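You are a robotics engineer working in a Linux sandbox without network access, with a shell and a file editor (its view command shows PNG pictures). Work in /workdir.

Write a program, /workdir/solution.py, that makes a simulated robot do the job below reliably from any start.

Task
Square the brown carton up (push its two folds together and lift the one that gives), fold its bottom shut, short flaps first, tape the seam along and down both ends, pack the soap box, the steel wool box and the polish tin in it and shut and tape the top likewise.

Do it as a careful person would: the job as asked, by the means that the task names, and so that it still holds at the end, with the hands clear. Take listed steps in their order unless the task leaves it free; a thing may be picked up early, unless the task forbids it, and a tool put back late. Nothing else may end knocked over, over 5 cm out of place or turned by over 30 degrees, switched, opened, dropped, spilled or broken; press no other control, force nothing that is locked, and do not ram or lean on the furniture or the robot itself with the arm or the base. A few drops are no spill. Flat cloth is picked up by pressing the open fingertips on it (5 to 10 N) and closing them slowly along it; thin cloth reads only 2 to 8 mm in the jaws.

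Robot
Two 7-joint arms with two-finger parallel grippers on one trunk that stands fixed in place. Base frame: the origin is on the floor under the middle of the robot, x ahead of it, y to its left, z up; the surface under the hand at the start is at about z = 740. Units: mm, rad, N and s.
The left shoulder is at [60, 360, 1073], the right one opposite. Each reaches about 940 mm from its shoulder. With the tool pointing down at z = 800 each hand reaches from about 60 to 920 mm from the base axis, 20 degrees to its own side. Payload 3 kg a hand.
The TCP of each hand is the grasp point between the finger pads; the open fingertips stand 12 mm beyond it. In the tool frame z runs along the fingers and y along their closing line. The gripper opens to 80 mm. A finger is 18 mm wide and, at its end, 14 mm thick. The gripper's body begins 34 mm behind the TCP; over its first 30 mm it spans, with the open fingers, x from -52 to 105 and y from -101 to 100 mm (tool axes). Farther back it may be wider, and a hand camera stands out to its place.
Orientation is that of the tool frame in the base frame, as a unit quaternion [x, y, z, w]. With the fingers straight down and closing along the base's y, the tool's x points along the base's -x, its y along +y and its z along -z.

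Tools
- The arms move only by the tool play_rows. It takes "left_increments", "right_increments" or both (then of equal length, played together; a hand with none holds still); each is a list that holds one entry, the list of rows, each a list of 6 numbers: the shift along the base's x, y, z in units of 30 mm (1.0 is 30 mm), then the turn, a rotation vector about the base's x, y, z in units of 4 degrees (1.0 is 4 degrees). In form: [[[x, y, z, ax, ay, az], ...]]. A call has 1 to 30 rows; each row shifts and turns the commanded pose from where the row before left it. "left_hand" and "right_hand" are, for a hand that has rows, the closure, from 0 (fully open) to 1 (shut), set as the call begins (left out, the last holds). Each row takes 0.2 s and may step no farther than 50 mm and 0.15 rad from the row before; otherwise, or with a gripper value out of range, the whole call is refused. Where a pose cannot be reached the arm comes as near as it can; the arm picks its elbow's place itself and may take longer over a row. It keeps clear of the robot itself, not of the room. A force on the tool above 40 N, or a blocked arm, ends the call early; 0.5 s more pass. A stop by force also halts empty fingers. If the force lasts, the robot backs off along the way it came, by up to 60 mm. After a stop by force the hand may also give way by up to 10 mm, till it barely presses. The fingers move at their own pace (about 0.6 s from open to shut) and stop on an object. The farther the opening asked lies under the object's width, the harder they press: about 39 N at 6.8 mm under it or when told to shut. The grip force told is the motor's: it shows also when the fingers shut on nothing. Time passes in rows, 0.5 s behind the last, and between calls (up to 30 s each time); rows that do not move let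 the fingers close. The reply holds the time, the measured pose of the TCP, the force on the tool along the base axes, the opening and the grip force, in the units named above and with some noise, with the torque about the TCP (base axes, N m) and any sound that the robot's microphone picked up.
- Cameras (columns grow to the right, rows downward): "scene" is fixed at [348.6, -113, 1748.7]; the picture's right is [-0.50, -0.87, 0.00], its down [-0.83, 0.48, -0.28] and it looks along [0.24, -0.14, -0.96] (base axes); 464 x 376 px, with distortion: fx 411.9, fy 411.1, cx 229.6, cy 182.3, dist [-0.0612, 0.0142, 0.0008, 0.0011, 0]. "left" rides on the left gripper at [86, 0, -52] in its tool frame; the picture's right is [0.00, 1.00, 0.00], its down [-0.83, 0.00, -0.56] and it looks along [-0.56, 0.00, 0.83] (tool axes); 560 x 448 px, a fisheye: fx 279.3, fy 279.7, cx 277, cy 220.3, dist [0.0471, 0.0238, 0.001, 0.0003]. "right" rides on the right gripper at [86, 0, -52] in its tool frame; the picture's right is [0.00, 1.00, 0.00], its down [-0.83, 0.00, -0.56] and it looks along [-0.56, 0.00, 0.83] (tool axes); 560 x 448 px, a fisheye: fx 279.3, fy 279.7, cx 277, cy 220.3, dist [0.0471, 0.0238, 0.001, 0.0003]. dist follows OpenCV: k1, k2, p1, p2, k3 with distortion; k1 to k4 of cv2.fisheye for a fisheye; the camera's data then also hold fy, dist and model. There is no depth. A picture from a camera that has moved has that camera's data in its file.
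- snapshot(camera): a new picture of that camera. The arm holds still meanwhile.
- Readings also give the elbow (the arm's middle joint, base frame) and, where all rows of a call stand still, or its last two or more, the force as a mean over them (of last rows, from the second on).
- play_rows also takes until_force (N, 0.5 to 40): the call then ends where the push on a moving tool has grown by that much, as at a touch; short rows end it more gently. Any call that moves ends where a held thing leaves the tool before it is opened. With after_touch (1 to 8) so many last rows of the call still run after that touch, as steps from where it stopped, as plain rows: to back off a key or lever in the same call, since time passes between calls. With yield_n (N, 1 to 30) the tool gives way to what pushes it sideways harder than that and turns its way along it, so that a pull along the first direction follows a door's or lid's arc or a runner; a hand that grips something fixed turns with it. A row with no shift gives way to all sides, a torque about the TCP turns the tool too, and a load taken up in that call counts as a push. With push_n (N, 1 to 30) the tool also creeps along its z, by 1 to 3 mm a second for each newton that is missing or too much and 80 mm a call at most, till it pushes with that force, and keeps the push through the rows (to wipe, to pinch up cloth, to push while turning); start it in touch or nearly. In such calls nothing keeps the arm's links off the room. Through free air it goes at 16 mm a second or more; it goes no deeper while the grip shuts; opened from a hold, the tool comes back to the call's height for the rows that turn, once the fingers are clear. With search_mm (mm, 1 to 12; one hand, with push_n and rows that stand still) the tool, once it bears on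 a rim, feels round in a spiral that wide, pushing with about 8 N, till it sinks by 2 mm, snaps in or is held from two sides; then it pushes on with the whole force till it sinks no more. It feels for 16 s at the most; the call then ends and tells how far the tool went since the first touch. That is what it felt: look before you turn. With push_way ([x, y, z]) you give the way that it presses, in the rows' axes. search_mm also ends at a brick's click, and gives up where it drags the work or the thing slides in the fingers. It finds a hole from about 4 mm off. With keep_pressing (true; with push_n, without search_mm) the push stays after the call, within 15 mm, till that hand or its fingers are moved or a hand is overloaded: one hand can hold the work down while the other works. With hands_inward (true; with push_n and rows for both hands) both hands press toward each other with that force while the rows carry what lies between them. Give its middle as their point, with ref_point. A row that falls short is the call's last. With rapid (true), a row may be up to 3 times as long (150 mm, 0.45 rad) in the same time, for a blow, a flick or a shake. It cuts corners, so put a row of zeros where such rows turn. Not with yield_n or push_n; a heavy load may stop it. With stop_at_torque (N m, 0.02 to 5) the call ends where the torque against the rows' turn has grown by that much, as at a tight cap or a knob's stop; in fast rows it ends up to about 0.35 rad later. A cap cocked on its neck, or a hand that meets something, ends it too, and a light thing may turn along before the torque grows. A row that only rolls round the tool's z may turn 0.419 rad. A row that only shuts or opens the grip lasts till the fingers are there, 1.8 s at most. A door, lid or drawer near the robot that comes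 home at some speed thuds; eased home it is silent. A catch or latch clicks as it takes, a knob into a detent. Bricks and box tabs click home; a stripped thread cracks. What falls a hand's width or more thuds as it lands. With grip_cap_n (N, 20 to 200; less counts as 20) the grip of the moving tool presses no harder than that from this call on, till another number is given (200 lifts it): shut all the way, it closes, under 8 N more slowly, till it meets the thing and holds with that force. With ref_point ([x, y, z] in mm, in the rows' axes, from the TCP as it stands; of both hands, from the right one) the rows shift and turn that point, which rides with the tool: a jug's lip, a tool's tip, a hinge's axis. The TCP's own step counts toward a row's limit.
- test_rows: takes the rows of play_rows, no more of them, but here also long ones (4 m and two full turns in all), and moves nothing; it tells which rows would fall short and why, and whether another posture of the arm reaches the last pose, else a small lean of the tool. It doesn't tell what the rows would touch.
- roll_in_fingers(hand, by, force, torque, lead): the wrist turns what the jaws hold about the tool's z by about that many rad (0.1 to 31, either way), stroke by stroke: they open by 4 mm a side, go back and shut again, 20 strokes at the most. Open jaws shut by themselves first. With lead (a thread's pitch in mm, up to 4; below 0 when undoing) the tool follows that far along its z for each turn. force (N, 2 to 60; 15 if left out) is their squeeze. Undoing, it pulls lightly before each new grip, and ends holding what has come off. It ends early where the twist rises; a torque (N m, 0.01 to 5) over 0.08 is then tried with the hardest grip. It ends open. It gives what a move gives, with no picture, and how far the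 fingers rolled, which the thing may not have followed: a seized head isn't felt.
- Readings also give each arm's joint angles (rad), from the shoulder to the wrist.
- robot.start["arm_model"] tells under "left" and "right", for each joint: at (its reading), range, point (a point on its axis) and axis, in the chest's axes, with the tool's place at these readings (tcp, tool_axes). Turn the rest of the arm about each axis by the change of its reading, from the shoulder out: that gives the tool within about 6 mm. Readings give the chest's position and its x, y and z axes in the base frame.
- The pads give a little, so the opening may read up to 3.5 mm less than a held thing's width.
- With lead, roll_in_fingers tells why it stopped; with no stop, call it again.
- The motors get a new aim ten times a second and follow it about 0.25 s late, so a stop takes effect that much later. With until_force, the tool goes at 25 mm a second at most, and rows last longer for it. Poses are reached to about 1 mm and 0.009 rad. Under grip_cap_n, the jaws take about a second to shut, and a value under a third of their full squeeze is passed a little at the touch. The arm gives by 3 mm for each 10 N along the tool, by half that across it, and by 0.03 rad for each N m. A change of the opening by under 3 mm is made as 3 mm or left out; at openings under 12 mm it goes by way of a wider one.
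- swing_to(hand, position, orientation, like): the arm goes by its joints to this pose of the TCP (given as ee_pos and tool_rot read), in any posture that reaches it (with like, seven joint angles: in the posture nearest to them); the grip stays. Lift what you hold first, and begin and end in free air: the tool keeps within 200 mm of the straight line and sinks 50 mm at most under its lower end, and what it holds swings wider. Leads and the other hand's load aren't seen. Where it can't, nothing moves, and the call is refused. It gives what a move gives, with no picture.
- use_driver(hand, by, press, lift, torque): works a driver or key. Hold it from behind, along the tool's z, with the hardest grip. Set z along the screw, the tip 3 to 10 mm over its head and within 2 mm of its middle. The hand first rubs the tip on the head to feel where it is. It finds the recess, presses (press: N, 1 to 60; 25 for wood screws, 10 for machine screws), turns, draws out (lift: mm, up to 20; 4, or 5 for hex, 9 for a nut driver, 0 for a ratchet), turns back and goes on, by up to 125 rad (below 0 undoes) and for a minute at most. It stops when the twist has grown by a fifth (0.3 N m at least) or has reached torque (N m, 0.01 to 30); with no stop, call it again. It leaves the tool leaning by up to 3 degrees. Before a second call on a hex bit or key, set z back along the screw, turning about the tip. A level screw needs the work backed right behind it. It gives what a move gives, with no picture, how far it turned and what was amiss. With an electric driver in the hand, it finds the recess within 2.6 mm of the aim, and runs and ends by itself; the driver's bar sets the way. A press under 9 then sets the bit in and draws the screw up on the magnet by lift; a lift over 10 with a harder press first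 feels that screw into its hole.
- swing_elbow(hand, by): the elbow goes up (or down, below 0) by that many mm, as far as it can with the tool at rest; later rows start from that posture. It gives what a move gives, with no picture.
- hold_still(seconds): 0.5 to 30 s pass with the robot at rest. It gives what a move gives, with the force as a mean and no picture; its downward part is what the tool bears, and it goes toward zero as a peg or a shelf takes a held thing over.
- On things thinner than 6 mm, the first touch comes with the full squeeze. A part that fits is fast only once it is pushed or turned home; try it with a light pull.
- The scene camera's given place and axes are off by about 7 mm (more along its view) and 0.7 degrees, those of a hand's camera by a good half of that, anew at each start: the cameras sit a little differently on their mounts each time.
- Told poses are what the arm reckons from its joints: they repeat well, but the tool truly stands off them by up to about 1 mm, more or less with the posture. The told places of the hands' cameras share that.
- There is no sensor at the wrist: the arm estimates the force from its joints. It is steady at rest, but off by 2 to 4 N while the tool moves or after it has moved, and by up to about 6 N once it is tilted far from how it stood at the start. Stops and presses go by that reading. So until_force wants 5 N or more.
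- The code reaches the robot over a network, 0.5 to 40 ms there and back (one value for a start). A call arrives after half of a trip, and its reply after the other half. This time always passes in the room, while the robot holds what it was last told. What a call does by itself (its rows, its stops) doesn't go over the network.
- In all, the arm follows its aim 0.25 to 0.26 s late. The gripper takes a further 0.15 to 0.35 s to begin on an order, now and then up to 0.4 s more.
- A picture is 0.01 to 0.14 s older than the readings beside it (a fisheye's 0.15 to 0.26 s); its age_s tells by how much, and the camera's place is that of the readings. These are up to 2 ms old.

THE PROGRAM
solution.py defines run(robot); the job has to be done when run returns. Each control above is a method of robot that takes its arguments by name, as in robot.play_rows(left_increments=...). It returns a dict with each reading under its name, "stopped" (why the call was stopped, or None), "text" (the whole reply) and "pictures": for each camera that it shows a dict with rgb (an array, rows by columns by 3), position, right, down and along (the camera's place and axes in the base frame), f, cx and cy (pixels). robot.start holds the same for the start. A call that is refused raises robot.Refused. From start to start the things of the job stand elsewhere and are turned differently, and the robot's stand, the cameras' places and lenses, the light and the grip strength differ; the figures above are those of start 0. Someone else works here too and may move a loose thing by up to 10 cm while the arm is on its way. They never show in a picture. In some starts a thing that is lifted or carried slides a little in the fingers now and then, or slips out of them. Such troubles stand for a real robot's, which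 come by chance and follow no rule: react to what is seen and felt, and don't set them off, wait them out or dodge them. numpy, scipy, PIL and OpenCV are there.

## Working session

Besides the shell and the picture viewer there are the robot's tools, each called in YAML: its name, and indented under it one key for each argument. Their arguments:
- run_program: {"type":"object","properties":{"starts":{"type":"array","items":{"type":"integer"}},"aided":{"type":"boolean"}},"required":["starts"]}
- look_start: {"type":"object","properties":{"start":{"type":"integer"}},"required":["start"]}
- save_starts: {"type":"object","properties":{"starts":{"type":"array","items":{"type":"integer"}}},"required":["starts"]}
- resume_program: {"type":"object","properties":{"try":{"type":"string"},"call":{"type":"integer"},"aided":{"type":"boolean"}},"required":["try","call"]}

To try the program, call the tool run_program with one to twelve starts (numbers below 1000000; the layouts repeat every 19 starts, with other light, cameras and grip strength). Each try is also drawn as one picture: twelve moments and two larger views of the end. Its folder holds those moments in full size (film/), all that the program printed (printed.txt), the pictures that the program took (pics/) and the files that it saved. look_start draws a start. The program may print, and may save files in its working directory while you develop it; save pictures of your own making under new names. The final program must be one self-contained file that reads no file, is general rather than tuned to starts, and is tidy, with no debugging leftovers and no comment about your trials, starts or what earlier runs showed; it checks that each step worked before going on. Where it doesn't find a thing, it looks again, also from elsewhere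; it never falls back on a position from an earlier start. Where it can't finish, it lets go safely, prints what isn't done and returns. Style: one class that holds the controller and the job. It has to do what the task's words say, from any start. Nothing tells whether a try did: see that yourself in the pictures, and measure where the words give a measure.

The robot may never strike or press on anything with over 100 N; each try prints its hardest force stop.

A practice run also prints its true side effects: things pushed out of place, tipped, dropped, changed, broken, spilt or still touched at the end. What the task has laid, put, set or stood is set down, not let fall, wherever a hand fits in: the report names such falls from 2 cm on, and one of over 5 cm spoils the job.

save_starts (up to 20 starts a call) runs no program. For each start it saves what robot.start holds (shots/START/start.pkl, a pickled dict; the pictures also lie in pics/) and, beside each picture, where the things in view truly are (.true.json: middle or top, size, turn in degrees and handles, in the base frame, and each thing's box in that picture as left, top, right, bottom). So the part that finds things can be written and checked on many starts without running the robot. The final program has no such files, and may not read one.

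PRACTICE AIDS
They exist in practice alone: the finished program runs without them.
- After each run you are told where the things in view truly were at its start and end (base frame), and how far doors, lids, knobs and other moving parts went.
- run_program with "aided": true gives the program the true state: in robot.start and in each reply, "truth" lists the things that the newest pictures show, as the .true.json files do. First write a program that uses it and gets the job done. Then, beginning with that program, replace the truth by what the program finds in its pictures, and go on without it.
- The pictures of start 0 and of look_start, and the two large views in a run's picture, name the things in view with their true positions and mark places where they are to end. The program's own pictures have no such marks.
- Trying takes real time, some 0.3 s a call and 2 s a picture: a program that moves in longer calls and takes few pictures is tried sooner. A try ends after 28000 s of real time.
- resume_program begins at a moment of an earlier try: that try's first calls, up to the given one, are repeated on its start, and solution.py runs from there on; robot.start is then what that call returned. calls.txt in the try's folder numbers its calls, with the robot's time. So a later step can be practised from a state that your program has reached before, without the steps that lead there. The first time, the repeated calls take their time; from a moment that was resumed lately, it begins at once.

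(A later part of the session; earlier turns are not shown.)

```bash
cd /workdir && ls && ls dev && cat dev/a_head.py dev/b_motion.py
```

```text
__pycache__
cam.py
dev
g.py
kin.py
lay.py
lg
m1.py
mk.sh
mock.py
pics
runs
shots
solution.py
start0
tab.py
v
a_head.py
b_motion.py
d_job.py
e1.py
lib0.py
"""Sets up a flat carton, tapes its bottom, packs three goods in it and tapes its top.

Lengths are in mm and angles in degrees. A pose is a pair (position, rotation matrix) in the base
frame. On the standing carton, `along` is the way of the seam (away from the robot) and `across`
points to its left.
"""
import cv2
import numpy as np
from scipy.optimize import least_squares, minimize
from scipy.spatial.transform import Rotation

X, Y, Z = np.eye(3)
HANDS = ('left', 'right')
TABLE = 740.0

# The carton: half length and half width to the middle of the board, heights of its walls, flaps.
HALF_L, HALF_W, BOARD = 112.0, 77.0, 3.5
LONG_WALL, SHORT_WALL, FLAP = 101.0, 94.0, 76.0
HALF_TUBE = LONG_WALL / 2 + FLAP
LEFT_FOLD, RIGHT_FOLD = -110.0, 260.0    # lying flat, from the middle of the wall on the table

# The tape gun, lying on its side: x runs from the handle to the nose, z = 0 is the handle's axis.
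GUN_AXIS = 29.0
GUN_GRIP = np.array([-38.0, -17.0, 0.0])
GUN_ROLL = np.array([38.0, 7.5, 0.0])
GUN_ROLLER = np.array([141.5, -50.5, -1.0])
ROLLER = 12.5

GOODS = {'soap box': (90.0, 50.0, 34.0), 'steel wool box': (100.0, 52.0, 40.0), 'polish tin': (56.0, 56.0, 32.0)}

TIP = 12.0    # the fingertips stand this far beyond the TCP


def unit(v):
    v = np.asarray(v, float)
    return v / np.linalg.norm(v)


def sin(deg):
    return np.sin(np.radians(deg))


def cos(deg):
    return np.cos(np.radians(deg))


def turn(axis, deg):
    return Rotation.from_rotvec(unit(axis) * np.radians(deg)).as_matrix()


def heading(deg):
    return np.array([cos(deg), sin(deg), 0.0])


def wrap(deg, period=360.0):
    return (deg + period / 2) % period - period / 2


def tool(z, x):
    """The tool's rotation with the fingers along z and the camera on the side of x."""
    z = unit(z)
    x = unit(x - z * np.dot(x, z))
    return np.column_stack([x, np.cross(z, x), z])


def placed(point, rot, on_tool=(0, 0, TIP)):
    """The pose that brings a point of the tool, by default the fingertips' middle, to `point`."""
    return point - rot @ np.asarray(on_tool, float), rot


def shifted(pose, by):
    return pose[0] + by, pose[1]


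DOWN = tool(-Z, -X)


class Trouble(Exception):
    """A step did not work."""


class Packer:
    """The controller and the job."""

    def __init__(self, robot):
        self.robot = robot
        self.readings = dict(robot.start)
        self.aim = {hand: self.pose(hand) for hand in HANDS}
        self.heard = ''
        self.goods = {}
        self.gun = None
        self.centre, self.yaw = None, None

    # ---------------------------------------------------------------- moving

    def pose(self, hand):
        return (np.array(self.readings[hand + '_ee_pos'], float),
                Rotation.from_quat(self.readings[hand + '_tool_rot']).as_matrix())

    def width(self, hand):
        return self.readings[hand + '_width']

    def play(self, paths, grip=None, rest=1):
        """Plays one pose a row. A hand without a path gets rows too, so that it keeps its push."""
        count = max([len(path) for path in paths.values()], default=0) + rest
        self.heard = ''
        for first in range(0, count, 30):
            call = {}
            for hand in HANDS:
                path = paths.get(hand) or [self.aim[hand]]
                rows = []
                for i in range(first, min(first + 30, count)):
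                    (p0, r0), (p1, r1) = self.aim[hand], path[min(i, len(path) - 1)]
                    twist = Rotation.from_matrix(r1 @ r0.T).as_rotvec(degrees=True)
                    rows.append(np.r_[(p1 - p0) / 30, twist / 4].tolist())
                    self.aim[hand] = p1, r1
                call[hand + '_increments'] = [rows]
                if hand in (grip or {}):
                    call[hand + '_hand'] = float(np.clip(1 - grip[hand] / 80, 0, 1))
            reply = self.robot.play_rows(**call)
            self.readings.update(reply)
            self.heard += ' '.join(line for line in reply['text'].split('\n') if line.startswith('heard'))
            if reply['stopped'] or 'out of reach' in reply['text']:
                self.aim = {hand: self.pose(hand) for hand in HANDS}
                raise Trouble(str(reply['stopped'] or 'a pose was out of reach'))

    def move(self, *stations, step=45, twist=8.0, grip=None, rest=1):
        """Goes through stations ({hand: pose}) at `step` mm and `twist` degrees a row at most."""
        paths = {hand: [] for hand in HANDS}
        now = dict(self.aim)
        for station in stations:
            legs = {hand: (p - now[hand][0], Rotation.from_matrix(r @ now[hand][1].T).as_rotvec())
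                    for hand, (p, r) in {**now, **station}.items()}
            rows = int(max(max(np.linalg.norm(d) / step, np.degrees(np.linalg.norm(w)) / twist)
                           for d, w in legs.values())) + 1
            for hand, (d, w) in legs.items():
                paths[hand] += [(now[hand][0] + d * t, Rotation.from_rotvec(w * t).as_matrix() @ now[hand][1])
                                for t in np.arange(1, rows + 1) / rows]
            now.update(station)
        self.play(paths, grip, rest)

    def by(self, **shifts):
        """The station that lies at these shifts from the hands' present aims."""
        return {hand: shifted(self.aim[hand], shift) for hand, shift in shifts.items()}

    def grip(self, **widths):
        self.play({}, widths, rest=5)

    def wait(self, seconds):
        self.play({}, rest=int(seconds * 5))
```

```bash
cd /workdir && cat dev/d_job.py
```

```text
    # ---------------------------------------------------------------- the carton's frame

    @property
    def along(self):
        return heading(self.yaw)

    @property
    def across(self):
        return heading(self.yaw + 90)

    def at(self, along, across, up):
        return self.centre + along * self.along + across * self.across + up * Z

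    def rise(self, height=340):
        """Takes the hands straight up, clear of a standing carton."""
        self.move(self.by(**{hand: max(0, TABLE + height - self.aim[hand][0][2]) * Z for hand in HANDS}))

    def stand_by(self, *hands):
        rest = {'left': np.array([430, 200, TABLE + 340]), 'right': np.array([450, -330, TABLE + 340])}
        self.move({hand: (rest[hand], DOWN) for hand in hands or HANDS})

    # ---------------------------------------------------------------- the goods

    def pick(self, name, lean=0):
        """Lifts a good with the left hand, whose fingers lean by `lean` toward the camera's side."""
        length, width, height = GOODS[name]
        centre, yaw = self.find_good(name)
        side = heading(-90 if length == width else -125 + wrap(yaw + 125, 180))
        grasp = placed(centre + (height - 15) * Z, tool(side * sin(lean) - Z * cos(lean), side))
        self.move({'left': shifted(grasp, 110 * Z)}, {'left': shifted(grasp, 35 * Z)}, grip={'left': width + 20}, rest=0)
        self.move({'left': grasp}, step=12)
        self.grip(left=0)
        self.move(self.by(left=80 * Z), step=25)
        return side

    def put_aside(self, name, spot):
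        self.pick(name)
        down = placed(spot + (GOODS[name][2] - 14) * Z, tool(-Z, -Y))
        self.move({'left': shifted(down, 80 * Z)}, {'left': shifted(down, 20 * Z)}, rest=0)
        self.move({'left': down}, step=8)
        self.grip(left=GOODS[name][1] + 20)
        self.move(self.by(left=110 * Z), rest=0)
        self.goods[name] = spot, 90.0

    def inside(self, along, across, up, lean, tilt=0):
        """A pose of the left hand in the carton. Tilted, its fingers reach farther to one end."""
        rot = tool(-self.across * sin(lean) - Z * cos(lean), -self.across)
        return placed(self.at(along, across, BOARD + up), turn(self.across, -tilt) @ rot)

    def pack(self, name, end, lean, across):
        """Sets a good on the carton's floor: in the middle (end = 0), or slid to an end (1 or -1)."""
        _, width, height = GOODS[name]
        self.pick(name, lean)
        tilt = 24 * abs(end)
        up = (height - 15) * cos(tilt) + width / 2 * sin(tilt) + 3
        down = self.inside(24 * end, across, up, lean, tilt * end)
        over = shifted(down, 200 * Z)
        self.move(self.by(left=130 * Z), {'left': over}, rest=0)
        self.move({'left': shifted(down, 25 * Z)}, step=20, rest=0)
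        self.move({'left': down}, step=8)
        self.grip(left=width + (18 if end else 10))
        self.move(self.by(left=35 * Z), step=12)
        if end:
            behind = self.inside(-13 * end, across, 27, lean, -13 * end)
            self.move({'left': self.inside(0, across, 65, lean)}, {'left': shifted(behind, 30 * Z)}, grip={'left': 0}, step=10, twist=5)
            self.move({'left': behind}, {'left': self.inside(4 * end, across, 24, lean)}, step=6, twist=4)
            self.grip(left=32)
            self.grip(left=64)
            self.move({'left': self.inside(0, across, 30, lean)}, rest=0)
        self.move(self.by(left=(over[0][2] - self.aim['left'][0][2]) * Z), step=25, rest=0)

    # ---------------------------------------------------------------- setting the carton up

    def at_fold(self, hand, along, up, lean, across=0):
        """A pose with both fingertips against a fold of the flat carton, leaning outward."""
        inward = self.along if hand == 'left' else -self.along
        rot = tool(inward * sin(lean) - Z * cos(lean), -inward)
        return placed(self.at(along, across, up), rot, (-9, 0, TIP))

    def slide_flat(self, centre, yaw):
        """Clamps the flat carton between its folds and slides it to where there is room."""
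        def clamp(gap, up=0):
            return {'left': self.at_fold('left', LEFT_FOLD - gap, 1.5 + up, -5),
                    'right': self.at_fold('right', RIGHT_FOLD + gap, 2 + up, -20)}
        self.move(clamp(7, 130), clamp(7, 35), grip={'left': 45, 'right': 25}, rest=0)
        self.move(clamp(7), clamp(-2), step=6)
        self.centre, self.yaw = centre, yaw
        self.move(clamp(-2), step=12, twist=2)
        self.move(clamp(10), clamp(10, 50), step=12, rest=0)

    def square_up(self):
        """Pushes the folds together, lifts the right one and bends the walls on, till they keep square."""
        def left(back, lean, up=0):
            return self.at_fold('left', LEFT_FOLD - back, 18 * sin(lean) - 3 + up, lean)

        # One right finger is behind the fold; the other comes to lie on the wall that is on top.
        rot = tool(-self.along * sin(15) - Z * cos(15), -self.across)

        def right(angle, push, down=0):
            return placed(self.at(110 + 150 * cos(angle) - push, 0, 4.3 + 150 * sin(angle) - down), rot, (0, -22.5, TIP))

        ready = {'left': left(9, 15), 'right': right(2, -10)}
        self.move({hand: shifted(pose, 30 * Z) for hand, pose in ready.items()}, grip={'left': 45, 'right': 45})
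        self.move(ready, step=8)
        self.move({'left': left(-6, 15), 'right': right(2, 6)}, step=3)
        self.move(*[{'right': right(angle, 6)} for angle in (5, 8, 12)], step=2)
        self.move({'right': right(20, 4)}, {'right': right(30, 3), 'left': left(-3, 15)},
                  *[{'right': right(angle, 2, (angle - 40) * 0.32), 'left': left(-3, min(32, angle / 2))}
                    for angle in (40, 50, 60, 70, 80)], step=8)
        self.move(*[{'right': right(angle, 0, 16), 'left': left((angle - 82) * 1.8, 32, 3)}
                    for angle in (82, 90, 100, 110)], step=6)
        self.move({'left': left(150, 32, 90)}, step=25, rest=0)
        self.move(*[{'right': right(angle, 0, 15)} for angle in (118, 126, 135)], step=6)
        self.wait(12)
        self.move(*[{'right': right(angle, 0, 9)} for angle in (125, 115, 105, 95, 88)], {'right': right(88, -12, 3)}, step=8, rest=0)
        self.move(self.by(left=80 * Z, right=50 * Z + 20 * self.along), step=20)

    def roll_over(self, inward, half, hold, pivot, angle, lift, start):
        """Squeezes the carton between two walls and turns it a quarter about the line between the hands.

        The left hand pushes along `inward`; the fingers touch `half` to either side of `hold`. The carton
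        turns about `pivot`, which goes up by lift(part of the turn). The hands point `start` off down.
        """
        way = turn(inward, start) @ -Z

        def squeeze(gap, part=0.0, up=0.0):
            station, rolled = {}, turn(inward, angle * part)
            for hand, push, lean, camera in (('left', inward, 24, -way), ('right', -inward, 36, way)):
                rot = tool(push * cos(lean) + way * sin(lean), camera)
                p, _ = placed(hold - push * (half + gap), rot, (9 * np.sign(rot[:, 0] @ push), 0, TIP))
                station[hand] = pivot + rolled @ (p - pivot) + (lift(part) + up) * Z, rolled @ rot
            return station

        self.move(squeeze(45, up=130), squeeze(12), grip={'left': 64, 'right': 64}, rest=0)
        self.move(squeeze(-3.5), step=4)
        self.move(*[squeeze(-3.5, part, 12) for part in np.linspace(0, 1, 16)], step=14, rest=0)
        self.move(squeeze(-3.5, 1, 1), step=4)
        self.move(squeeze(12, 1, 1), step=5, rest=0)
        self.move(squeeze(60, 1, 110), rest=0)

    def quarter_turn(self, inward, half, below, behind, hold=(0, 0), start=-45):
        """Rolls the carton's top away from the robot. Its middle is `below` over the table and will be `behind`."""
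        away = np.cross(Z, inward)
        pivot = self.centre + below * Z
        self.roll_over(inward, half, pivot + hold[0] * away + hold[1] * Z, pivot, -90,
                       lambda part: below * (cos(90 * part) - 1) + behind * sin(90 * part), -start)

    def stand_bottom_up(self):
        self.quarter_turn(self.along, HALF_L + BOARD / 2, HALF_W + BOARD / 2, HALF_TUBE, (0, 8), -35)
        self.yaw += 180

    def carry_to(self, centre, yaw):
        """Pinches the near long flap and carries the standing carton just over the table."""
        def pinch(up):
            return {'left': (self.at(0, HALF_W, 2 * HALF_TUBE - 18 + up), tool(-Z, -self.along))}
        self.move(pinch(70), grip={'left': 40}, rest=0)
        self.move(pinch(0), step=15)
        self.grip(left=0)
        self.move(pinch(14), step=7, rest=0)
        self.centre, self.yaw = centre, yaw
        self.move(pinch(14), step=15, twist=5)
        self.move(pinch(0), step=5)
        self.grip(left=40)
        self.move(pinch(70), step=25, rest=0)

    def turn_upright(self):
        half_wall, half_length = LONG_WALL / 2 + BOARD / 2, HALF_L + BOARD / 2
        self.quarter_turn(-self.across, HALF_W + BOARD / 2, HALF_TUBE, half_length)
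        self.quarter_turn(-self.across, HALF_W + BOARD / 2, half_length, half_wall, (-12, 0), -62)

    # ---------------------------------------------------------------- the flaps

    def fold_short_flaps(self, rim, overbend):
        """Bends both short flaps far into the carton and holds them, so that they spring back to level."""
        def press(angle, gap=0.0, radius=None):
            station = {}
            radius = radius or np.interp(angle, [0, 130], [46, 37])
            for hand, inward in (('left', -self.along), ('right', self.along)):
                steep = 76 if hand == 'left' else 72
                rot = tool(inward * cos(steep) - Z * sin(steep), -self.across)
                spread = inward * sin(steep) + Z * cos(steep)
                outer = Z * sin(angle) - inward * cos(angle)
                touch = (self.centre - inward * HALF_L + (rim - BOARD) * Z + radius * (inward * sin(angle) + Z * cos(angle))
                         + outer * (BOARD / 2 + gap + max(0, -14 * spread @ outer)))
                station[hand] = placed(touch - 40 * spread, rot)
            return station

        self.move(press(0, 25, 130), press(0, 10), grip={'left': 80, 'right': 80}, step=35, rest=0)
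        self.move(*[press(angle) for angle in np.linspace(0, overbend, 22)])
        self.wait(12)
        self.move(*[press(angle) for angle in np.linspace(overbend, 60, 9)], press(10, 25, 130), rest=0)

    def on_long_flap(self, hand, rim, angle, radius, gap=0.0, face=1, steep=42):
        """A pose with both fingertips on a long flap's outer (face = 1) or inner (face = -1) side."""
        inward = -self.across if hand == 'left' else self.across
        rot = tool(inward * cos(steep) - Z * sin(steep), -self.across)
        normal = face * (Z * sin(angle) - inward * cos(angle))
        touch = self.centre - inward * HALF_W + rim * Z + radius * (inward * sin(angle) + Z * cos(angle))
        return placed(touch + normal * (BOARD / 2 + gap + 9 * abs(rot[:, 0] @ normal)), rot)

    def spread_long_flaps(self, rim):
        def press(angle, radius=58, gap=0):
            return {hand: self.on_long_flap(hand, rim, angle, radius, gap, -1, 60) for hand in HANDS}
        self.move(press(0, 130, 5), press(0, 95, 18), grip={'left': 60, 'right': 60}, rest=0)
        self.move(press(0, gap=18), *[press(angle, 58 + angle / 8) for angle in np.linspace(0, -75, 13)], step=10)
        self.wait(5)
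        self.move(press(-50, 55), press(-25, 60), press(-15, 130), step=25, rest=0)

    def holding(self, rim, along, across, skew, press):
        """A pose of the open left hand that presses on the shut top, its fingers' line `skew` off the seam."""
        inward = heading(self.yaw - 90 + skew)
        rot = tool(inward * cos(42) - Z * sin(42), inward)
        return placed(self.at(along, across, rim + BOARD / 2 - press), rot, (-9, 0, TIP))

    def fold_long_flaps(self, rim, first):
        """Folds both long flaps down from the angle `first` and leaves the left hand holding them both."""
        def press(angle, gap=-1.0):
            radius = np.interp(angle, [-50, 0, 90], [66, 60, 40])
            return {hand: self.on_long_flap(hand, rim, angle, radius, gap) for hand in HANDS}
        outside = press(first, 12)
        self.move({hand: shifted(outside[hand], 90 * Z + side * 20 * self.across) for hand, side in zip(HANDS, (1, -1))},
                  {hand: shifted(outside[hand], side * 20 * self.across) for hand, side in zip(HANDS, (1, -1))},
                  outside, grip={'left': 80, 'right': 80}, step=35, rest=0)
        self.move(*[press(angle) for angle in np.arange(first, 91, 5)], press(90, -5))
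        self.wait(3)
        self.move(self.by(left=13 * Z), {'left': self.holding(rim, -48, 0, 26, -8)},
                  {'left': self.holding(rim, -48, 0, 26, 6)}, step=7, twist=4)
        self.move(self.by(right=20 * Z), self.by(right=90 * Z - 80 * self.across), step=15, rest=0)

    # ---------------------------------------------------------------- taping

    def gun_grasp(self):
        centre, yaw = self.gun
        return centre + GUN_AXIS * Z + turn(Z, yaw) @ GUN_GRIP, turn(Z, yaw) @ DOWN

    def take_gun(self):
        self.gun = self.find_gun()
        grasp = self.gun_grasp()
        self.move({'right': shifted(grasp, 150 * Z)}, {'right': shifted(grasp, 45 * Z)}, grip={'right': 50}, rest=0)
        self.move({'right': grasp}, step=12)
        self.grip(right=0)
        self.move(self.by(right=40 * Z), step=12, rest=0)
        self.move(self.by(right=220 * Z + 30 * Y), step=35, rest=0)
        self.roller = DOWN.T @ (GUN_ROLLER - GUN_GRIP)

    def return_gun(self):
        grasp = self.gun_grasp()
        self.move({'right': shifted(grasp, 300 * Z + 30 * Y)}, {'right': shifted(grasp, 25 * Z)}, step=35, twist=7, rest=0)
        self.move({'right': grasp}, step=6)
        self.grip(right=50)
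        self.move(self.by(right=45 * Z), step=15, rest=0)
        self.move(self.by(right=200 * Z + 30 * Y), rest=0)

    def rolling(self, rim, along, up, slope):
        """The station with the gun's roller at this place from the top's middle, the handle rising by `slope`."""
        rot = tool(self.across, Z * sin(slope) - self.along * cos(slope))
        return {'right': placed(self.at(along, 0, rim + BOARD / 2 + up), rot, self.roller)}

    def tape(self, rim):
        def roll(*points, **how):
            self.move(*[self.rolling(rim, *point) for point in points], **{'step': 6, 'twist': 4.5, **how})

        end = HALF_L + BOARD / 2 + ROLLER
        roll((end - 30, 70, 84), (end + 10, 20, 84), step=35, twist=7, rest=0)
        roll((end + 10, -52, 84), step=20, rest=0)
        roll((end - 4, -52, 84), step=4)
        roll((end - 4, -8, 84))
        roll((end - 1, 4, 84), (end - 8, 14, 80), (end - 20, 15, 73), (95, 10, 72), (60, 10, 72), step=4)
        self.move(self.by(left=16 * Z), {'left': self.holding(rim, 0, 52, 0, -10)}, step=12, rest=0)
        self.move({'left': self.holding(rim, 0, 52, 0, 7)}, step=5)
        roll((-30, 10, 62), (-108, 10, 50), step=10, rest=0)
        roll((7 - end, 9, 45), (1 - end, 2, 42), (2 - end, -8, 42), step=3, rest=0)
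        roll((3 - end, -64, 42))
        for slope in (48, 52, 56, 60, 64):
            roll((3 - end, -64, slope))
            if 'snap' in self.heard:
                break
        roll((-end - 25, -55, slope), step=10, rest=0)
        roll((-end - 25, 50, 70), step=25, rest=0)
        self.move(self.by(left=20 * Z), step=10, rest=0)
        self.move(self.by(left=110 * Z + 110 * self.across), rest=0)

    def shut(self, rim, overbend, first):
        self.fold_short_flaps(rim, overbend)
        self.between_flaps(rim)
        self.fold_long_flaps(rim, first)
        self.take_gun()
        self.tape(rim)
        self.return_gun()

    def between_flaps(self, rim):
        self.move({'left': (self.at(90, 150, rim + 150), self.aim['left'][1]), 'right': (self.at(-90, -150, rim + 150), self.aim['right'][1])}, rest=0)

    def job(self):
        self.survey()
        for name, spot in self.aside.items():
            self.put_aside(name, spot)
        self.slide_flat(self.flat_spot, -90.0)
        self.square_up()
        self.stand_bottom_up()
        self.rise()
        self.stand_by('right')
        self.carry_to(*self.work_spot)
        self.between_flaps(FLAP + LONG_WALL)
        self.shut(FLAP + LONG_WALL, 146, 0)
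        self.turn_upright()
        rim = LONG_WALL + BOARD / 2
        self.spread_long_flaps(rim)
        self.stand_by('right')
        self.pack('polish tin', 1, 33, -42)
        self.pack('soap box', -1, 25, -21)
        self.pack('steel wool box', 0, 25, -21)
        self.between_flaps(rim)
        self.shut(rim, 141, -50)
        self.stand_by()
```

```bash
cd /workdir && cat mock.py m1.py kin.py lay.py
```

```text
"""offline kinematic mock: joint margins and capsule clearances per step"""
import numpy as np, kin, pickle, sys, inspect
from scipy.spatial.transform import Rotation as Rot
np.set_printoptions(precision=2,suppress=True,linewidth=200)
def seg(a,b,r,n): return [np.r_[a+(b-a)*t,r] for t in np.linspace(0,1,n)]
HAND=np.array([[0,y,-z,20 if abs(y)>50 else 27] for y in (-81,-54,-27,0,27,54,81) for z in (57,85)]+[[96,0,-71,18],[55,0,-88,6],[-38,0,-60,14],[-38,0,-72,14],[48,48,-136,22]],float)
def spheres(arm,q):
    p,R,P,A=arm.fk(q); S=[]
    S+=seg(P[0],P[2],65,5)+seg(P[3]-A[3]*55,P[3]+A[3]*55,62,3)
    S+=seg(P[4]-A[4]*330,P[4]-A[4]*210,60,3)+seg(P[4]-A[4]*200-A[5]*-80,P[4]-A[5]*-80,32,5)+seg(P[4]-A[5]*10,P[4]+A[5]*70,52,3)
    S+=seg(p-R[:,2]*150,p-R[:,2]*260,48,4)
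    return np.vstack([S,np.c_[p+HAND[:,:3]@R.T,HAND[:,3]]])
NAMES=['upper']*5+['elbow']*3+['fore']*8+['wrist']*3+['l7']*4+['bar']*14+['cam']*2+['block']*2+['bulge']
class Mock:
    class Refused(Exception): pass
    def __init__(s,i):
        s.start=pickle.load(open(f'/workdir/shots/{i}/start.pkl','rb')); s.arm={h:kin.Arm(h) for h in ('left','right')}
        s.q={h:np.array(s.start[h+'_joint angles']) for h in s.arm}
        s.cmd={h:(np.array(s.start[h+'_ee_pos']),Rot.from_quat(s.start[h+'_tool_rot']).as_matrix()) for h in s.arm}
        s.w={h:80 for h in s.arm}; s.t=0; s.rec={}; s.tag='start'; s.calls=0; s.trace=[]
    def reply(s,text=''):
        o={'stopped':None,'text':text,'t':s.t}
        for h in s.arm:
            o.update({h+'_ee_pos':s.cmd[h][0],h+'_tool_rot':Rot.from_matrix(s.cmd[h][1]).as_quat(),h+'_force':[0,0,0],h+'_moment':[0,0,0],h+'_width':s.w[h],h+'_joint angles':s.q[h].copy()})
        return o
    def low(s,k,v,info):
        r=s.rec.setdefault(s.tag,{'t':s.t})
        if k not in r or v<r[k][0]: r[k]=(v,info)
    def check(s):
        S={h:spheres(s.arm[h],s.q[h]) for h in s.arm}; L,R=S['left'],S['right']
        D=np.linalg.norm(L[:,None,:3]-R[None,:,:3],axis=2)-L[:,None,3]-R[None,:,3]; i,j=np.unravel_index(D.argmin(),D.shape)
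        s.low('arms',D.min(),NAMES[i]+'/'+NAMES[j]); y=R[:,1]-R[:,3]; s.low('ymin',y.min(),NAMES[y.argmin()])
        for h in s.arm:
            m=s.arm[h].margin(s.q[h]); s.low(h[0]+'m',m.min(),'j%d'%(m.argmin()+1)); z=S[h][:,2]-S[h][:,3]-740; s.low('z',z.min(),h[0]+NAMES[z.argmin()])
        s.trace.append((s.tag,s.q['left'].copy(),s.q['right'].copy(),S))
    def play_rows(s,**k):
        n=max(len(k.get(h+'_increments',[[]])[0]) for h in s.arm); s.calls+=1
        for i in range(n):
            moved=False
            for h in s.arm:
                if h+'_increments' not in k: continue
                r=np.array(k[h+'_increments'][0][i]); assert np.linalg.norm(r[:3])*30<=50 and np.radians(np.linalg.norm(r[3:])*4)<=0.15,(s.tag,r)
                if h+'_hand' in k: s.w[h]=80*(1-k[h+'_hand'])
                if np.abs(r).max()<1e-6: continue
                moved=True; s.cmd[h]=(s.cmd[h][0]+30*r[:3],Rot.from_rotvec(r[3:]*4,degrees=True).as_matrix()@s.cmd[h][1])
                q0=s.q[h]; s.q[h],e=s.arm[h].ik(q0,*s.cmd[h]); s.low(h[0]+'err',-e,''); s.low('dq',-np.abs(q0-s.q[h]).max(),h[0])
            if moved: s.check()
        s.t+=n*0.2+0.5
        return s.reply()
    def report(s,only=False):
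        for t,r in s.rec.items():
            bad=min(r.get('lerr',[0])[0],r.get('rerr',[0])[0])<-1 or r['arms'][0]<25 or min(r['lm'][0],r['rm'][0])<0.12 or r['z'][0]<5 or r['dq'][0]<-0.5
            if only and not bad: continue
            print('%s %-16s t%4.0f L %.2f %s R %.2f %s err %.0f/%.0f arms %4.0f %-11s ymin %4.0f %-5s z %3.0f %-6s dq %.2f%s'%('!' if bad else ' ',t,r['t'],*r['lm'],*r['rm'],-r.get('lerr',[0])[0],-r.get('rerr',[0])[0],*r['arms'],*r['ymin'],*r['z'],-r['dq'][0],r['dq'][1]))
import sys,numpy as np,mock,lay
src=''.join(open(f'dev/{f}.py').read() for f in ('a_head','b_motion','d_job')); exec(src)
class M(Packer):
    def survey(s):
        T=s.T; f=lambda n:(np.array([*T[n]['centre'][:2],740.]),T[n]['yaw'])
        s.goods={n:f(n) for n in GOODS}; s.gun=f('red tape gun'); s.centre,s.yaw=f('brown carton')
        G=s.gun[0]; wx,wy=s.W; s.work_spot=np.array([wx,wy,740.]),np.degrees(np.arctan2(wy+360,wx-60))+s.dpsi
        s.flat_spot=np.array([wx,max(wy,G[1]+450),740.]); y=s.flat_spot[1]+340
        s.aside={n:np.array([max(G[0]-170,400)+100*(k%2),y+120*(k//2),740.]) for k,n in enumerate(GOODS)}
        s.stand_by()
    def find_good(s,n): return s.goods[n]
    def find_gun(s): return s.gun
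cnt={}
def tag(n):
    f=getattr(Packer,n)
    def g(s,*a,**k):
        cnt[n]=cnt.get(n,0)+1; s.robot.tag=n[:13]+str(cnt[n]); return f(s,*a,**k)
    setattr(M,n,g)
for n in 'put_aside slide_flat square_up quarter_turn carry_to fold_short_flaps fold_long_flaps take_gun tape return_gun spread_long_flaps pack between_flaps'.split(): tag(n)
def go(i,W,dpsi=0,only=False):
    cnt.clear(); r=mock.Mock(i); m=M(r); m.T=lay.layout(i); m.W=W; m.dpsi=dpsi; m.job(); print('==',i,W,dpsi,'wall',m.gun[0][1]-175,'t',int(r.t),'calls',r.calls); r.report(only); return r
if __name__=='__main__':
    go(9,(560,-110)); go(18,(475,0),only=True); go(11,(580,-60),only=True)
import numpy as np, pickle
from scipy.spatial.transform import Rotation as Rot
_s=pickle.load(open('/workdir/shots/0/start.pkl','rb')); AM=_s['arm_model']; CH=np.array([0,0,1073.])
def rodr(a,t):
    K=np.array([[0,-a[2],a[1]],[a[2],0,-a[0]],[-a[1],a[0],0]]); return np.eye(3)+np.sin(t)*K+(1-np.cos(t))*K@K
class Arm:
    def __init__(s,h):
        m=AM[h]; s.h=h; s.at=np.array(m['at']); s.lim=np.array(m['range']); s.pt=np.array(m['point'])+CH
        s.ax=np.array(m['axis']); s.ax/=np.linalg.norm(s.ax,axis=1)[:,None]; s.tcp=np.array(m['tcp'])+CH; s.R=Rot.from_matrix(np.array(m['tool_axes']).T).as_matrix()
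    def fk(s,q):
        R=np.eye(3); t=np.zeros(3); P=[];A=[]
        for i in range(7):
            P.append(R@s.pt[i]+t); A.append(R@s.ax[i])
            M=rodr(s.ax[i],q[i]-s.at[i]); t=t+R@(s.pt[i]-M@s.pt[i]); R=R@M
        return R@s.tcp+t,R@s.R,np.array(P),np.array(A)
    def ik(s,q,p,R,it=8,bias=0.0):
        q=q.copy()
        for _ in range(it):
            p0,R0,P,A=s.fk(q)
            e=np.r_[(p-p0)/1000,0.3*Rot.from_matrix(R@R0.T).as_rotvec()]
            if np.abs(e).max()<2e-4 and _>0: break
            J=np.vstack([np.cross(A,p0-P).T/1000,0.3*A.T])
            u=(2*q-s.lim.sum(1))/(s.lim[:,1]-s.lim[:,0])
            Jp=J.T@np.linalg.inv(J@J.T+1e-5*np.eye(6))
            dq=Jp@e+(np.eye(7)-Jp@J)@(-bias*u**5)
            q=np.clip(q+dq*min(1,0.4/(np.abs(dq).max()+1e-9)),s.lim[:,0],s.lim[:,1])
        p0,R0,P,A=s.fk(q)
        return q,np.linalg.norm(p-p0)+300*Rot.from_matrix(R@R0.T).magnitude()
    def margin(s,q): return np.minimum(q-s.lim[:,0],s.lim[:,1]-q)
import json,numpy as np
def layout(i):
    th={}
    for c in ['scene','left','right']:
        for t in json.load(open(f'/workdir/shots/{i%19}/pics/000_{c}.true.json'))['things']: th[t['name']]=t
    if 'red tape gun' not in th: th['red tape gun']=dict(name='red tape gun',centre=[674,-536,769],yaw=10,tilt=0)
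    return th
if __name__=='__main__':
    for i in range(19):
        t=layout(i); l=t.get('carton leaflet'); G=t['red tape gun']['centre']
        print(i,G[:2],l and (l['centre'],l['yaw'],l['size'],l['tilt']))
```

```bash
cd /workdir && cat dev/lib0.py mk.sh lg g.py cam.py; python3 -c "
import kin,numpy as np
np.set_printoptions(precision=3,suppress=True,linewidth=200)
for h in ('left','right'):
    m=kin.AM[h]; print(h); 
    for k in m: print(k,np.array(m[k]).tolist())
"
```

```text
import time, json, pickle, os
import numpy as np, cv2
from scipy.spatial.transform import Rotation as Rot, Slerp

def unit(v):
    v = np.asarray(v, float); return v/np.linalg.norm(v)
def frame(z, x=None, y=None):
    z = unit(z)
    if x is not None:
        x = unit(np.asarray(x, float)-z*np.dot(x, z)); y = np.cross(z, x)
    else:
        y = unit(np.asarray(y, float)-z*np.dot(y, z)); x = np.cross(y, z)
    return np.column_stack([x, y, z])
def rot(ax, deg):
    return Rot.from_rotvec(unit(ax)*np.radians(deg)).as_matrix()
X, Y, Z = np.eye(3)
DOWN = frame(-Z, x=-X)
np.set_printoptions(precision=1, suppress=True, linewidth=200)

class Bot:
    def __init__(s, robot):
        s.r = robot; s.o = robot.start; s.cmd = {}; s.truth = {}; s.n = 0
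        s.take(s.o)
        for h in ('left', 'right'): s.sync(h)
    def take(s, o):
        s.o = {**s.o, **o}
        for t in (o.get('truth') or []):
            s.truth[t['name']] = t
        return o
    def pose(s, h):
        return np.array(s.o[h+'_ee_pos'], float), Rot.from_quat(s.o[h+'_tool_rot']).as_matrix()
    def force(s, h): return np.array(s.o[h+'_force'], float)
    def sync(s, h): s.cmd[h] = s.pose(h)
    def snap(s, cam):
        s.n += 1
        return s.take(s.r.snapshot(camera=cam))['pictures'][cam]
    def play(s, paths, grip={}, **kw):
        n = max(len(p) for p in paths.values())
        for a in range(0, n, 30):
            args = dict(kw)
            for h, path in paths.items():
                path = list(path)+[path[-1]]*(n-len(path))
                p0, R0 = s.cmd[h]; rows = []
                for p, R in path[a:a+30]:
                    rows.append([*((p-p0)/30), *(np.degrees(Rot.from_matrix(R@R0.T).as_rotvec())/4)])
                    p0, R0 = p, R
                args[h+'_increments'] = [[[float(v) for v in r] for r in rows]]
                if h in grip: args[h+'_hand'] = float(np.clip(1-grip[h]/80, 0, 1))
                s.cmd[h] = (p0, R0)
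            s.n += 1
            o = s.take(s.r.play_rows(**args))
            s.notes(o)
            if o['stopped']:
                for h in paths: s.sync(h)
                return o
        return o
    def notes(s, o):
        for l in o['text'].split('\n'):
            if not l.startswith(('left_', 'right_', 'chest', 't:', 'left joints', 'right joints', 'stops so')): s.log('   note@%d:' % s.n, l)
    def log(s, *a):
        with open('log.txt', 'a') as f: print(*a, file=f)
    def state(s, tag=''):
        T = {t['name']: t for t in s.o.get('truth') or []}
        c = T.get('brown carton')
        o = '%s @%d ' % (tag, s.n)
        for h in ('left', 'right'): o += '%s e%s F%s w%.1f ' % (h[0], s.pose(h)[0]-s.cmd[h][0], s.force(h), s.o[h+'_width'])
        if c: o += '| C%s y%s t%s ' % ([int(v) for v in c['centre']], c.get('yaw'), c.get('tilt'))
        o += ' '.join(''.join(w[0] for w in n.split()[2:])+'%d' % T[n]['now'] for n in sorted(T, key=lambda n: n.split()[::-1]) if 'now' in T[n])
        s.log(o)
    def line(s, a, b, n):
        rv = Rot.from_matrix(b[1]@a[1].T).as_rotvec()
        return [(a[0]+(b[0]-a[0])*t, Rot.from_rotvec(rv*t).as_matrix()@a[1]) for t in np.arange(1, n+1)/n]
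    def move(s, left=None, right=None, step=35, turn=0.13, grip={}, hold=0, **kw):
        goals = {h: (np.asarray(g[0], float), g[1] if g[1] is not None else s.cmd[h][1]) for h, g in (('left', left), ('right', right)) if g is not None}
        for h in grip: goals.setdefault(h, s.cmd[h])
        n = 1
        for h, (p, R) in goals.items():
            n = max(n, int(np.ceil(np.linalg.norm(p-s.cmd[h][0])/step)), int(np.ceil(Rot.from_matrix(R@s.cmd[h][1].T).magnitude()/turn)))
        return s.play({h: s.line(s.cmd[h], g, n)+[g]*hold for h, g in goals.items()}, grip, **kw)
    def cam_pose(s, eye, target, up):
        """tool pose that puts the hand camera at eye, looking at target; the fingers lie toward up."""
        a = unit(np.asarray(target, float)-eye); d = unit(np.asarray(up, float)-a*np.dot(up, a))
        C = np.column_stack([np.cross(d, a), d, a])
        Ct = np.column_stack([[0, 1, 0], [-0.827, 0, -0.562], [-0.562, 0, 0.827]])
        R = Rot.from_matrix(C@Ct.T).as_matrix()
        return np.asarray(eye, float)-R@[86, 0, -52], R
#!/bin/bash
cd /workdir; rm -f solution.py; for f in "$@"; do cat dev/$f.py >> solution.py; done; python3 -m py_compile solution.py
#!/bin/bash
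cd /workdir; R=$(ls -d runs/* | tail -1); cat $R/log.txt | sed 's/  */ /g; s/\[ /[/g'; tail -1 $R/calls.txt; date
#!/usr/bin/env python3
# g.py out cols scale files...   (hand pictures are turned upright)
import sys, numpy as np, cv2
out,n,sc=sys.argv[1],int(sys.argv[2]),float(sys.argv[3])
L=[]
for f in sys.argv[4:]:
    im=cv2.imread(f)
    if '_left' in f or '_right' in f: im=im[::-1,::-1]
    im=cv2.resize(im,(int(560*sc),int(448*sc)),interpolation=cv2.INTER_CUBIC if sc>=0.83 else cv2.INTER_AREA)
    im=(255*(im/255.)**0.75).astype(np.uint8)
    cv2.putText(im,f.split('/')[-1][:-4],(3,14),0,0.5,(0,255,255),1)
    L.append(im)
while len(L)%n: L.append(L[0]*0)
cv2.imwrite('v/'+out+'.png',np.vstack([np.hstack(L[i:i+n]) for i in range(0,len(L),n)]))
import json, numpy as np, cv2, pickle
def load(f):
    p=json.load(open(f[:-4]+'.json')); p['rgb']=cv2.imread(f)[...,::-1].copy(); return p
def project(p,P):
    d=np.asarray(P,float)-np.asarray(p['position'])
    x,y,z=d@np.asarray(p['right']),d@np.asarray(p['down']),d@np.asarray(p['along'])
    k=p.get('dist',[0]*5)
    if p.get('model')=='fisheye':
        r=np.hypot(x,y)+1e-9; t=np.arctan2(r,z); t2=t*t
        s=t*(1+t2*(k[0]+t2*(k[1]+t2*(k[2]+t2*k[3]))))/r; u,v=x*s,y*s
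    else:
        z=np.maximum(z,1); x,y=x/z,y/z; r2=x*x+y*y; s=1+r2*(k[0]+r2*(k[1]+r2*k[4]))
        u=x*s+2*k[2]*x*y+k[3]*(r2+2*x*x); v=y*s+k[2]*(r2+2*y*y)+2*k[3]*x*y
    return np.stack([p['f']*u+p['cx'],p.get('fy',p['f'])*v+p['cy']],-1)
def ray(p,uv):
    uv=np.asarray(uv,float).reshape(-1,1,2); K=np.array([[p['f'],0,p['cx']],[0,p.get('fy',p['f']),p['cy']],[0,0,1]])
    n=(cv2.fisheye.undistortPoints if p['model']=='fisheye' else cv2.undistortPoints)(uv,K,np.array(p['dist'],float))[:,0]
    d=n[:,:1]*p['right']+n[:,1:]*p['down']+np.asarray(p['along']); return d/np.linalg.norm(d,axis=1)[:,None]
def onz(p,uv,z):
    d=ray(p,uv); return np.asarray(p['position'])+d*((z-p['position'][2])/d[:,2:])
def ortho(p,o,a,b,ra,rb,s,grid=0):
    """picture right = a, picture up = b"""
    A,B=np.meshgrid(np.arange(ra[0],ra[1],1/s),np.arange(rb[1],rb[0],-1/s))
    uv=project(p,np.asarray(o)+A[...,None]*np.asarray(a)+B[...,None]*np.asarray(b)).astype(np.float32)
    im=cv2.remap(p['rgb'][...,::-1].copy(),uv[...,0],uv[...,1],cv2.INTER_CUBIC)
    im=(255*(im/255.)**0.65).astype(np.uint8)
    if grid:
        g=im.copy()
        for v in range(int(np.ceil(ra[0]/grid))*grid,int(ra[1]),grid):
            c=int(round((v-ra[0])*s)); cv2.line(g,(c,0),(c,9999),(255,255,0),1); cv2.putText(im,str(v),(c+1,10),0,0.35,(0,255,255),1)
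        for v in range(int(np.ceil(rb[0]/grid))*grid,int(rb[1]),grid):
            c=int(round((rb[1]-v)*s)); cv2.line(g,(0,c),(9999,c),(255,255,0),1); cv2.putText(im,str(v),(0,c-1),0,0.35,(0,255,255),1)
        im=cv2.addWeighted(im,0.8,g,0.2,0)
    return im
left
at [0.32725, 0.24173, 0.09006, 1.93452, -0.02635, 0.96604, 0.4297]
range [[-2.86234, 2.86234], [-1.72788, 1.72788], [-2.86234, 2.86234], [0.10472, 3.03687], [-2.86234, 2.86234], [-0.57596, 3.12414], [-3.64774, 2.07694]]
point [[60.0, 360.0, 0.0], [60.0, 360.0, 0.0], [131.6, 335.7, 306.8], [204.8, 303.0, 287.1], [535.6, 153.9, 136.8], [535.6, 153.9, 136.8], [615.6, 117.2, 29.8]]
axis [[0.0, 0.0, -1.0], [0.3214, 0.947, 0.0], [-0.2267, 0.0769, -0.9709], [0.4028, 0.915, -0.0215], [-0.7481, 0.3427, 0.5683], [0.4166, 0.9091, 0.0002], [-0.0004, 0.0, 1.0]]
slides [False, False, False, False, False, False, False]
tcp [615.6, 117.2, -70.2]
tool_axes [[-1.0, 0.0, -0.0004], [0.0, 1.0, 0.0], [0.0004, 0.0, -1.0]]
right
at [-0.03508, -0.3077, 0.00628, 2.48116, 0.00209, 0.96918, -0.03142]
range [[-2.86234, 2.86234], [-1.72788, 1.72788], [-2.86234, 2.86234], [0.10472, 3.03687], [-2.86234, 2.86234], [-0.57596, 3.12414], [-3.64774, 2.07694]]
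point [[60.0, -360.0, 0.0], [60.0, -360.0, 0.0], [-35.6, -356.6, 301.2], [43.0, -358.9, 326.1], [405.9, -369.8, 176.4], [405.9, -369.8, 176.4], [493.8, -372.4, 69.3]]
axis [[0.0, 0.0, 1.0], [0.0351, 0.9994, 0.0], [-0.3026, 0.0106, 0.953], [0.0292, 0.9996, -0.0019], [0.8234, -0.0251, -0.5669], [0.0304, 0.9995, -0.0001], [-0.001, -0.0001, -1.0]]
slides [False, False, False, False, False, False, False]
tcp [493.7, -372.5, -30.7]
tool_axes [[-1.0, -0.0011, 0.001], [-0.0011, 1.0, -0.0001], [-0.001, -0.0001, -1.0]]
```

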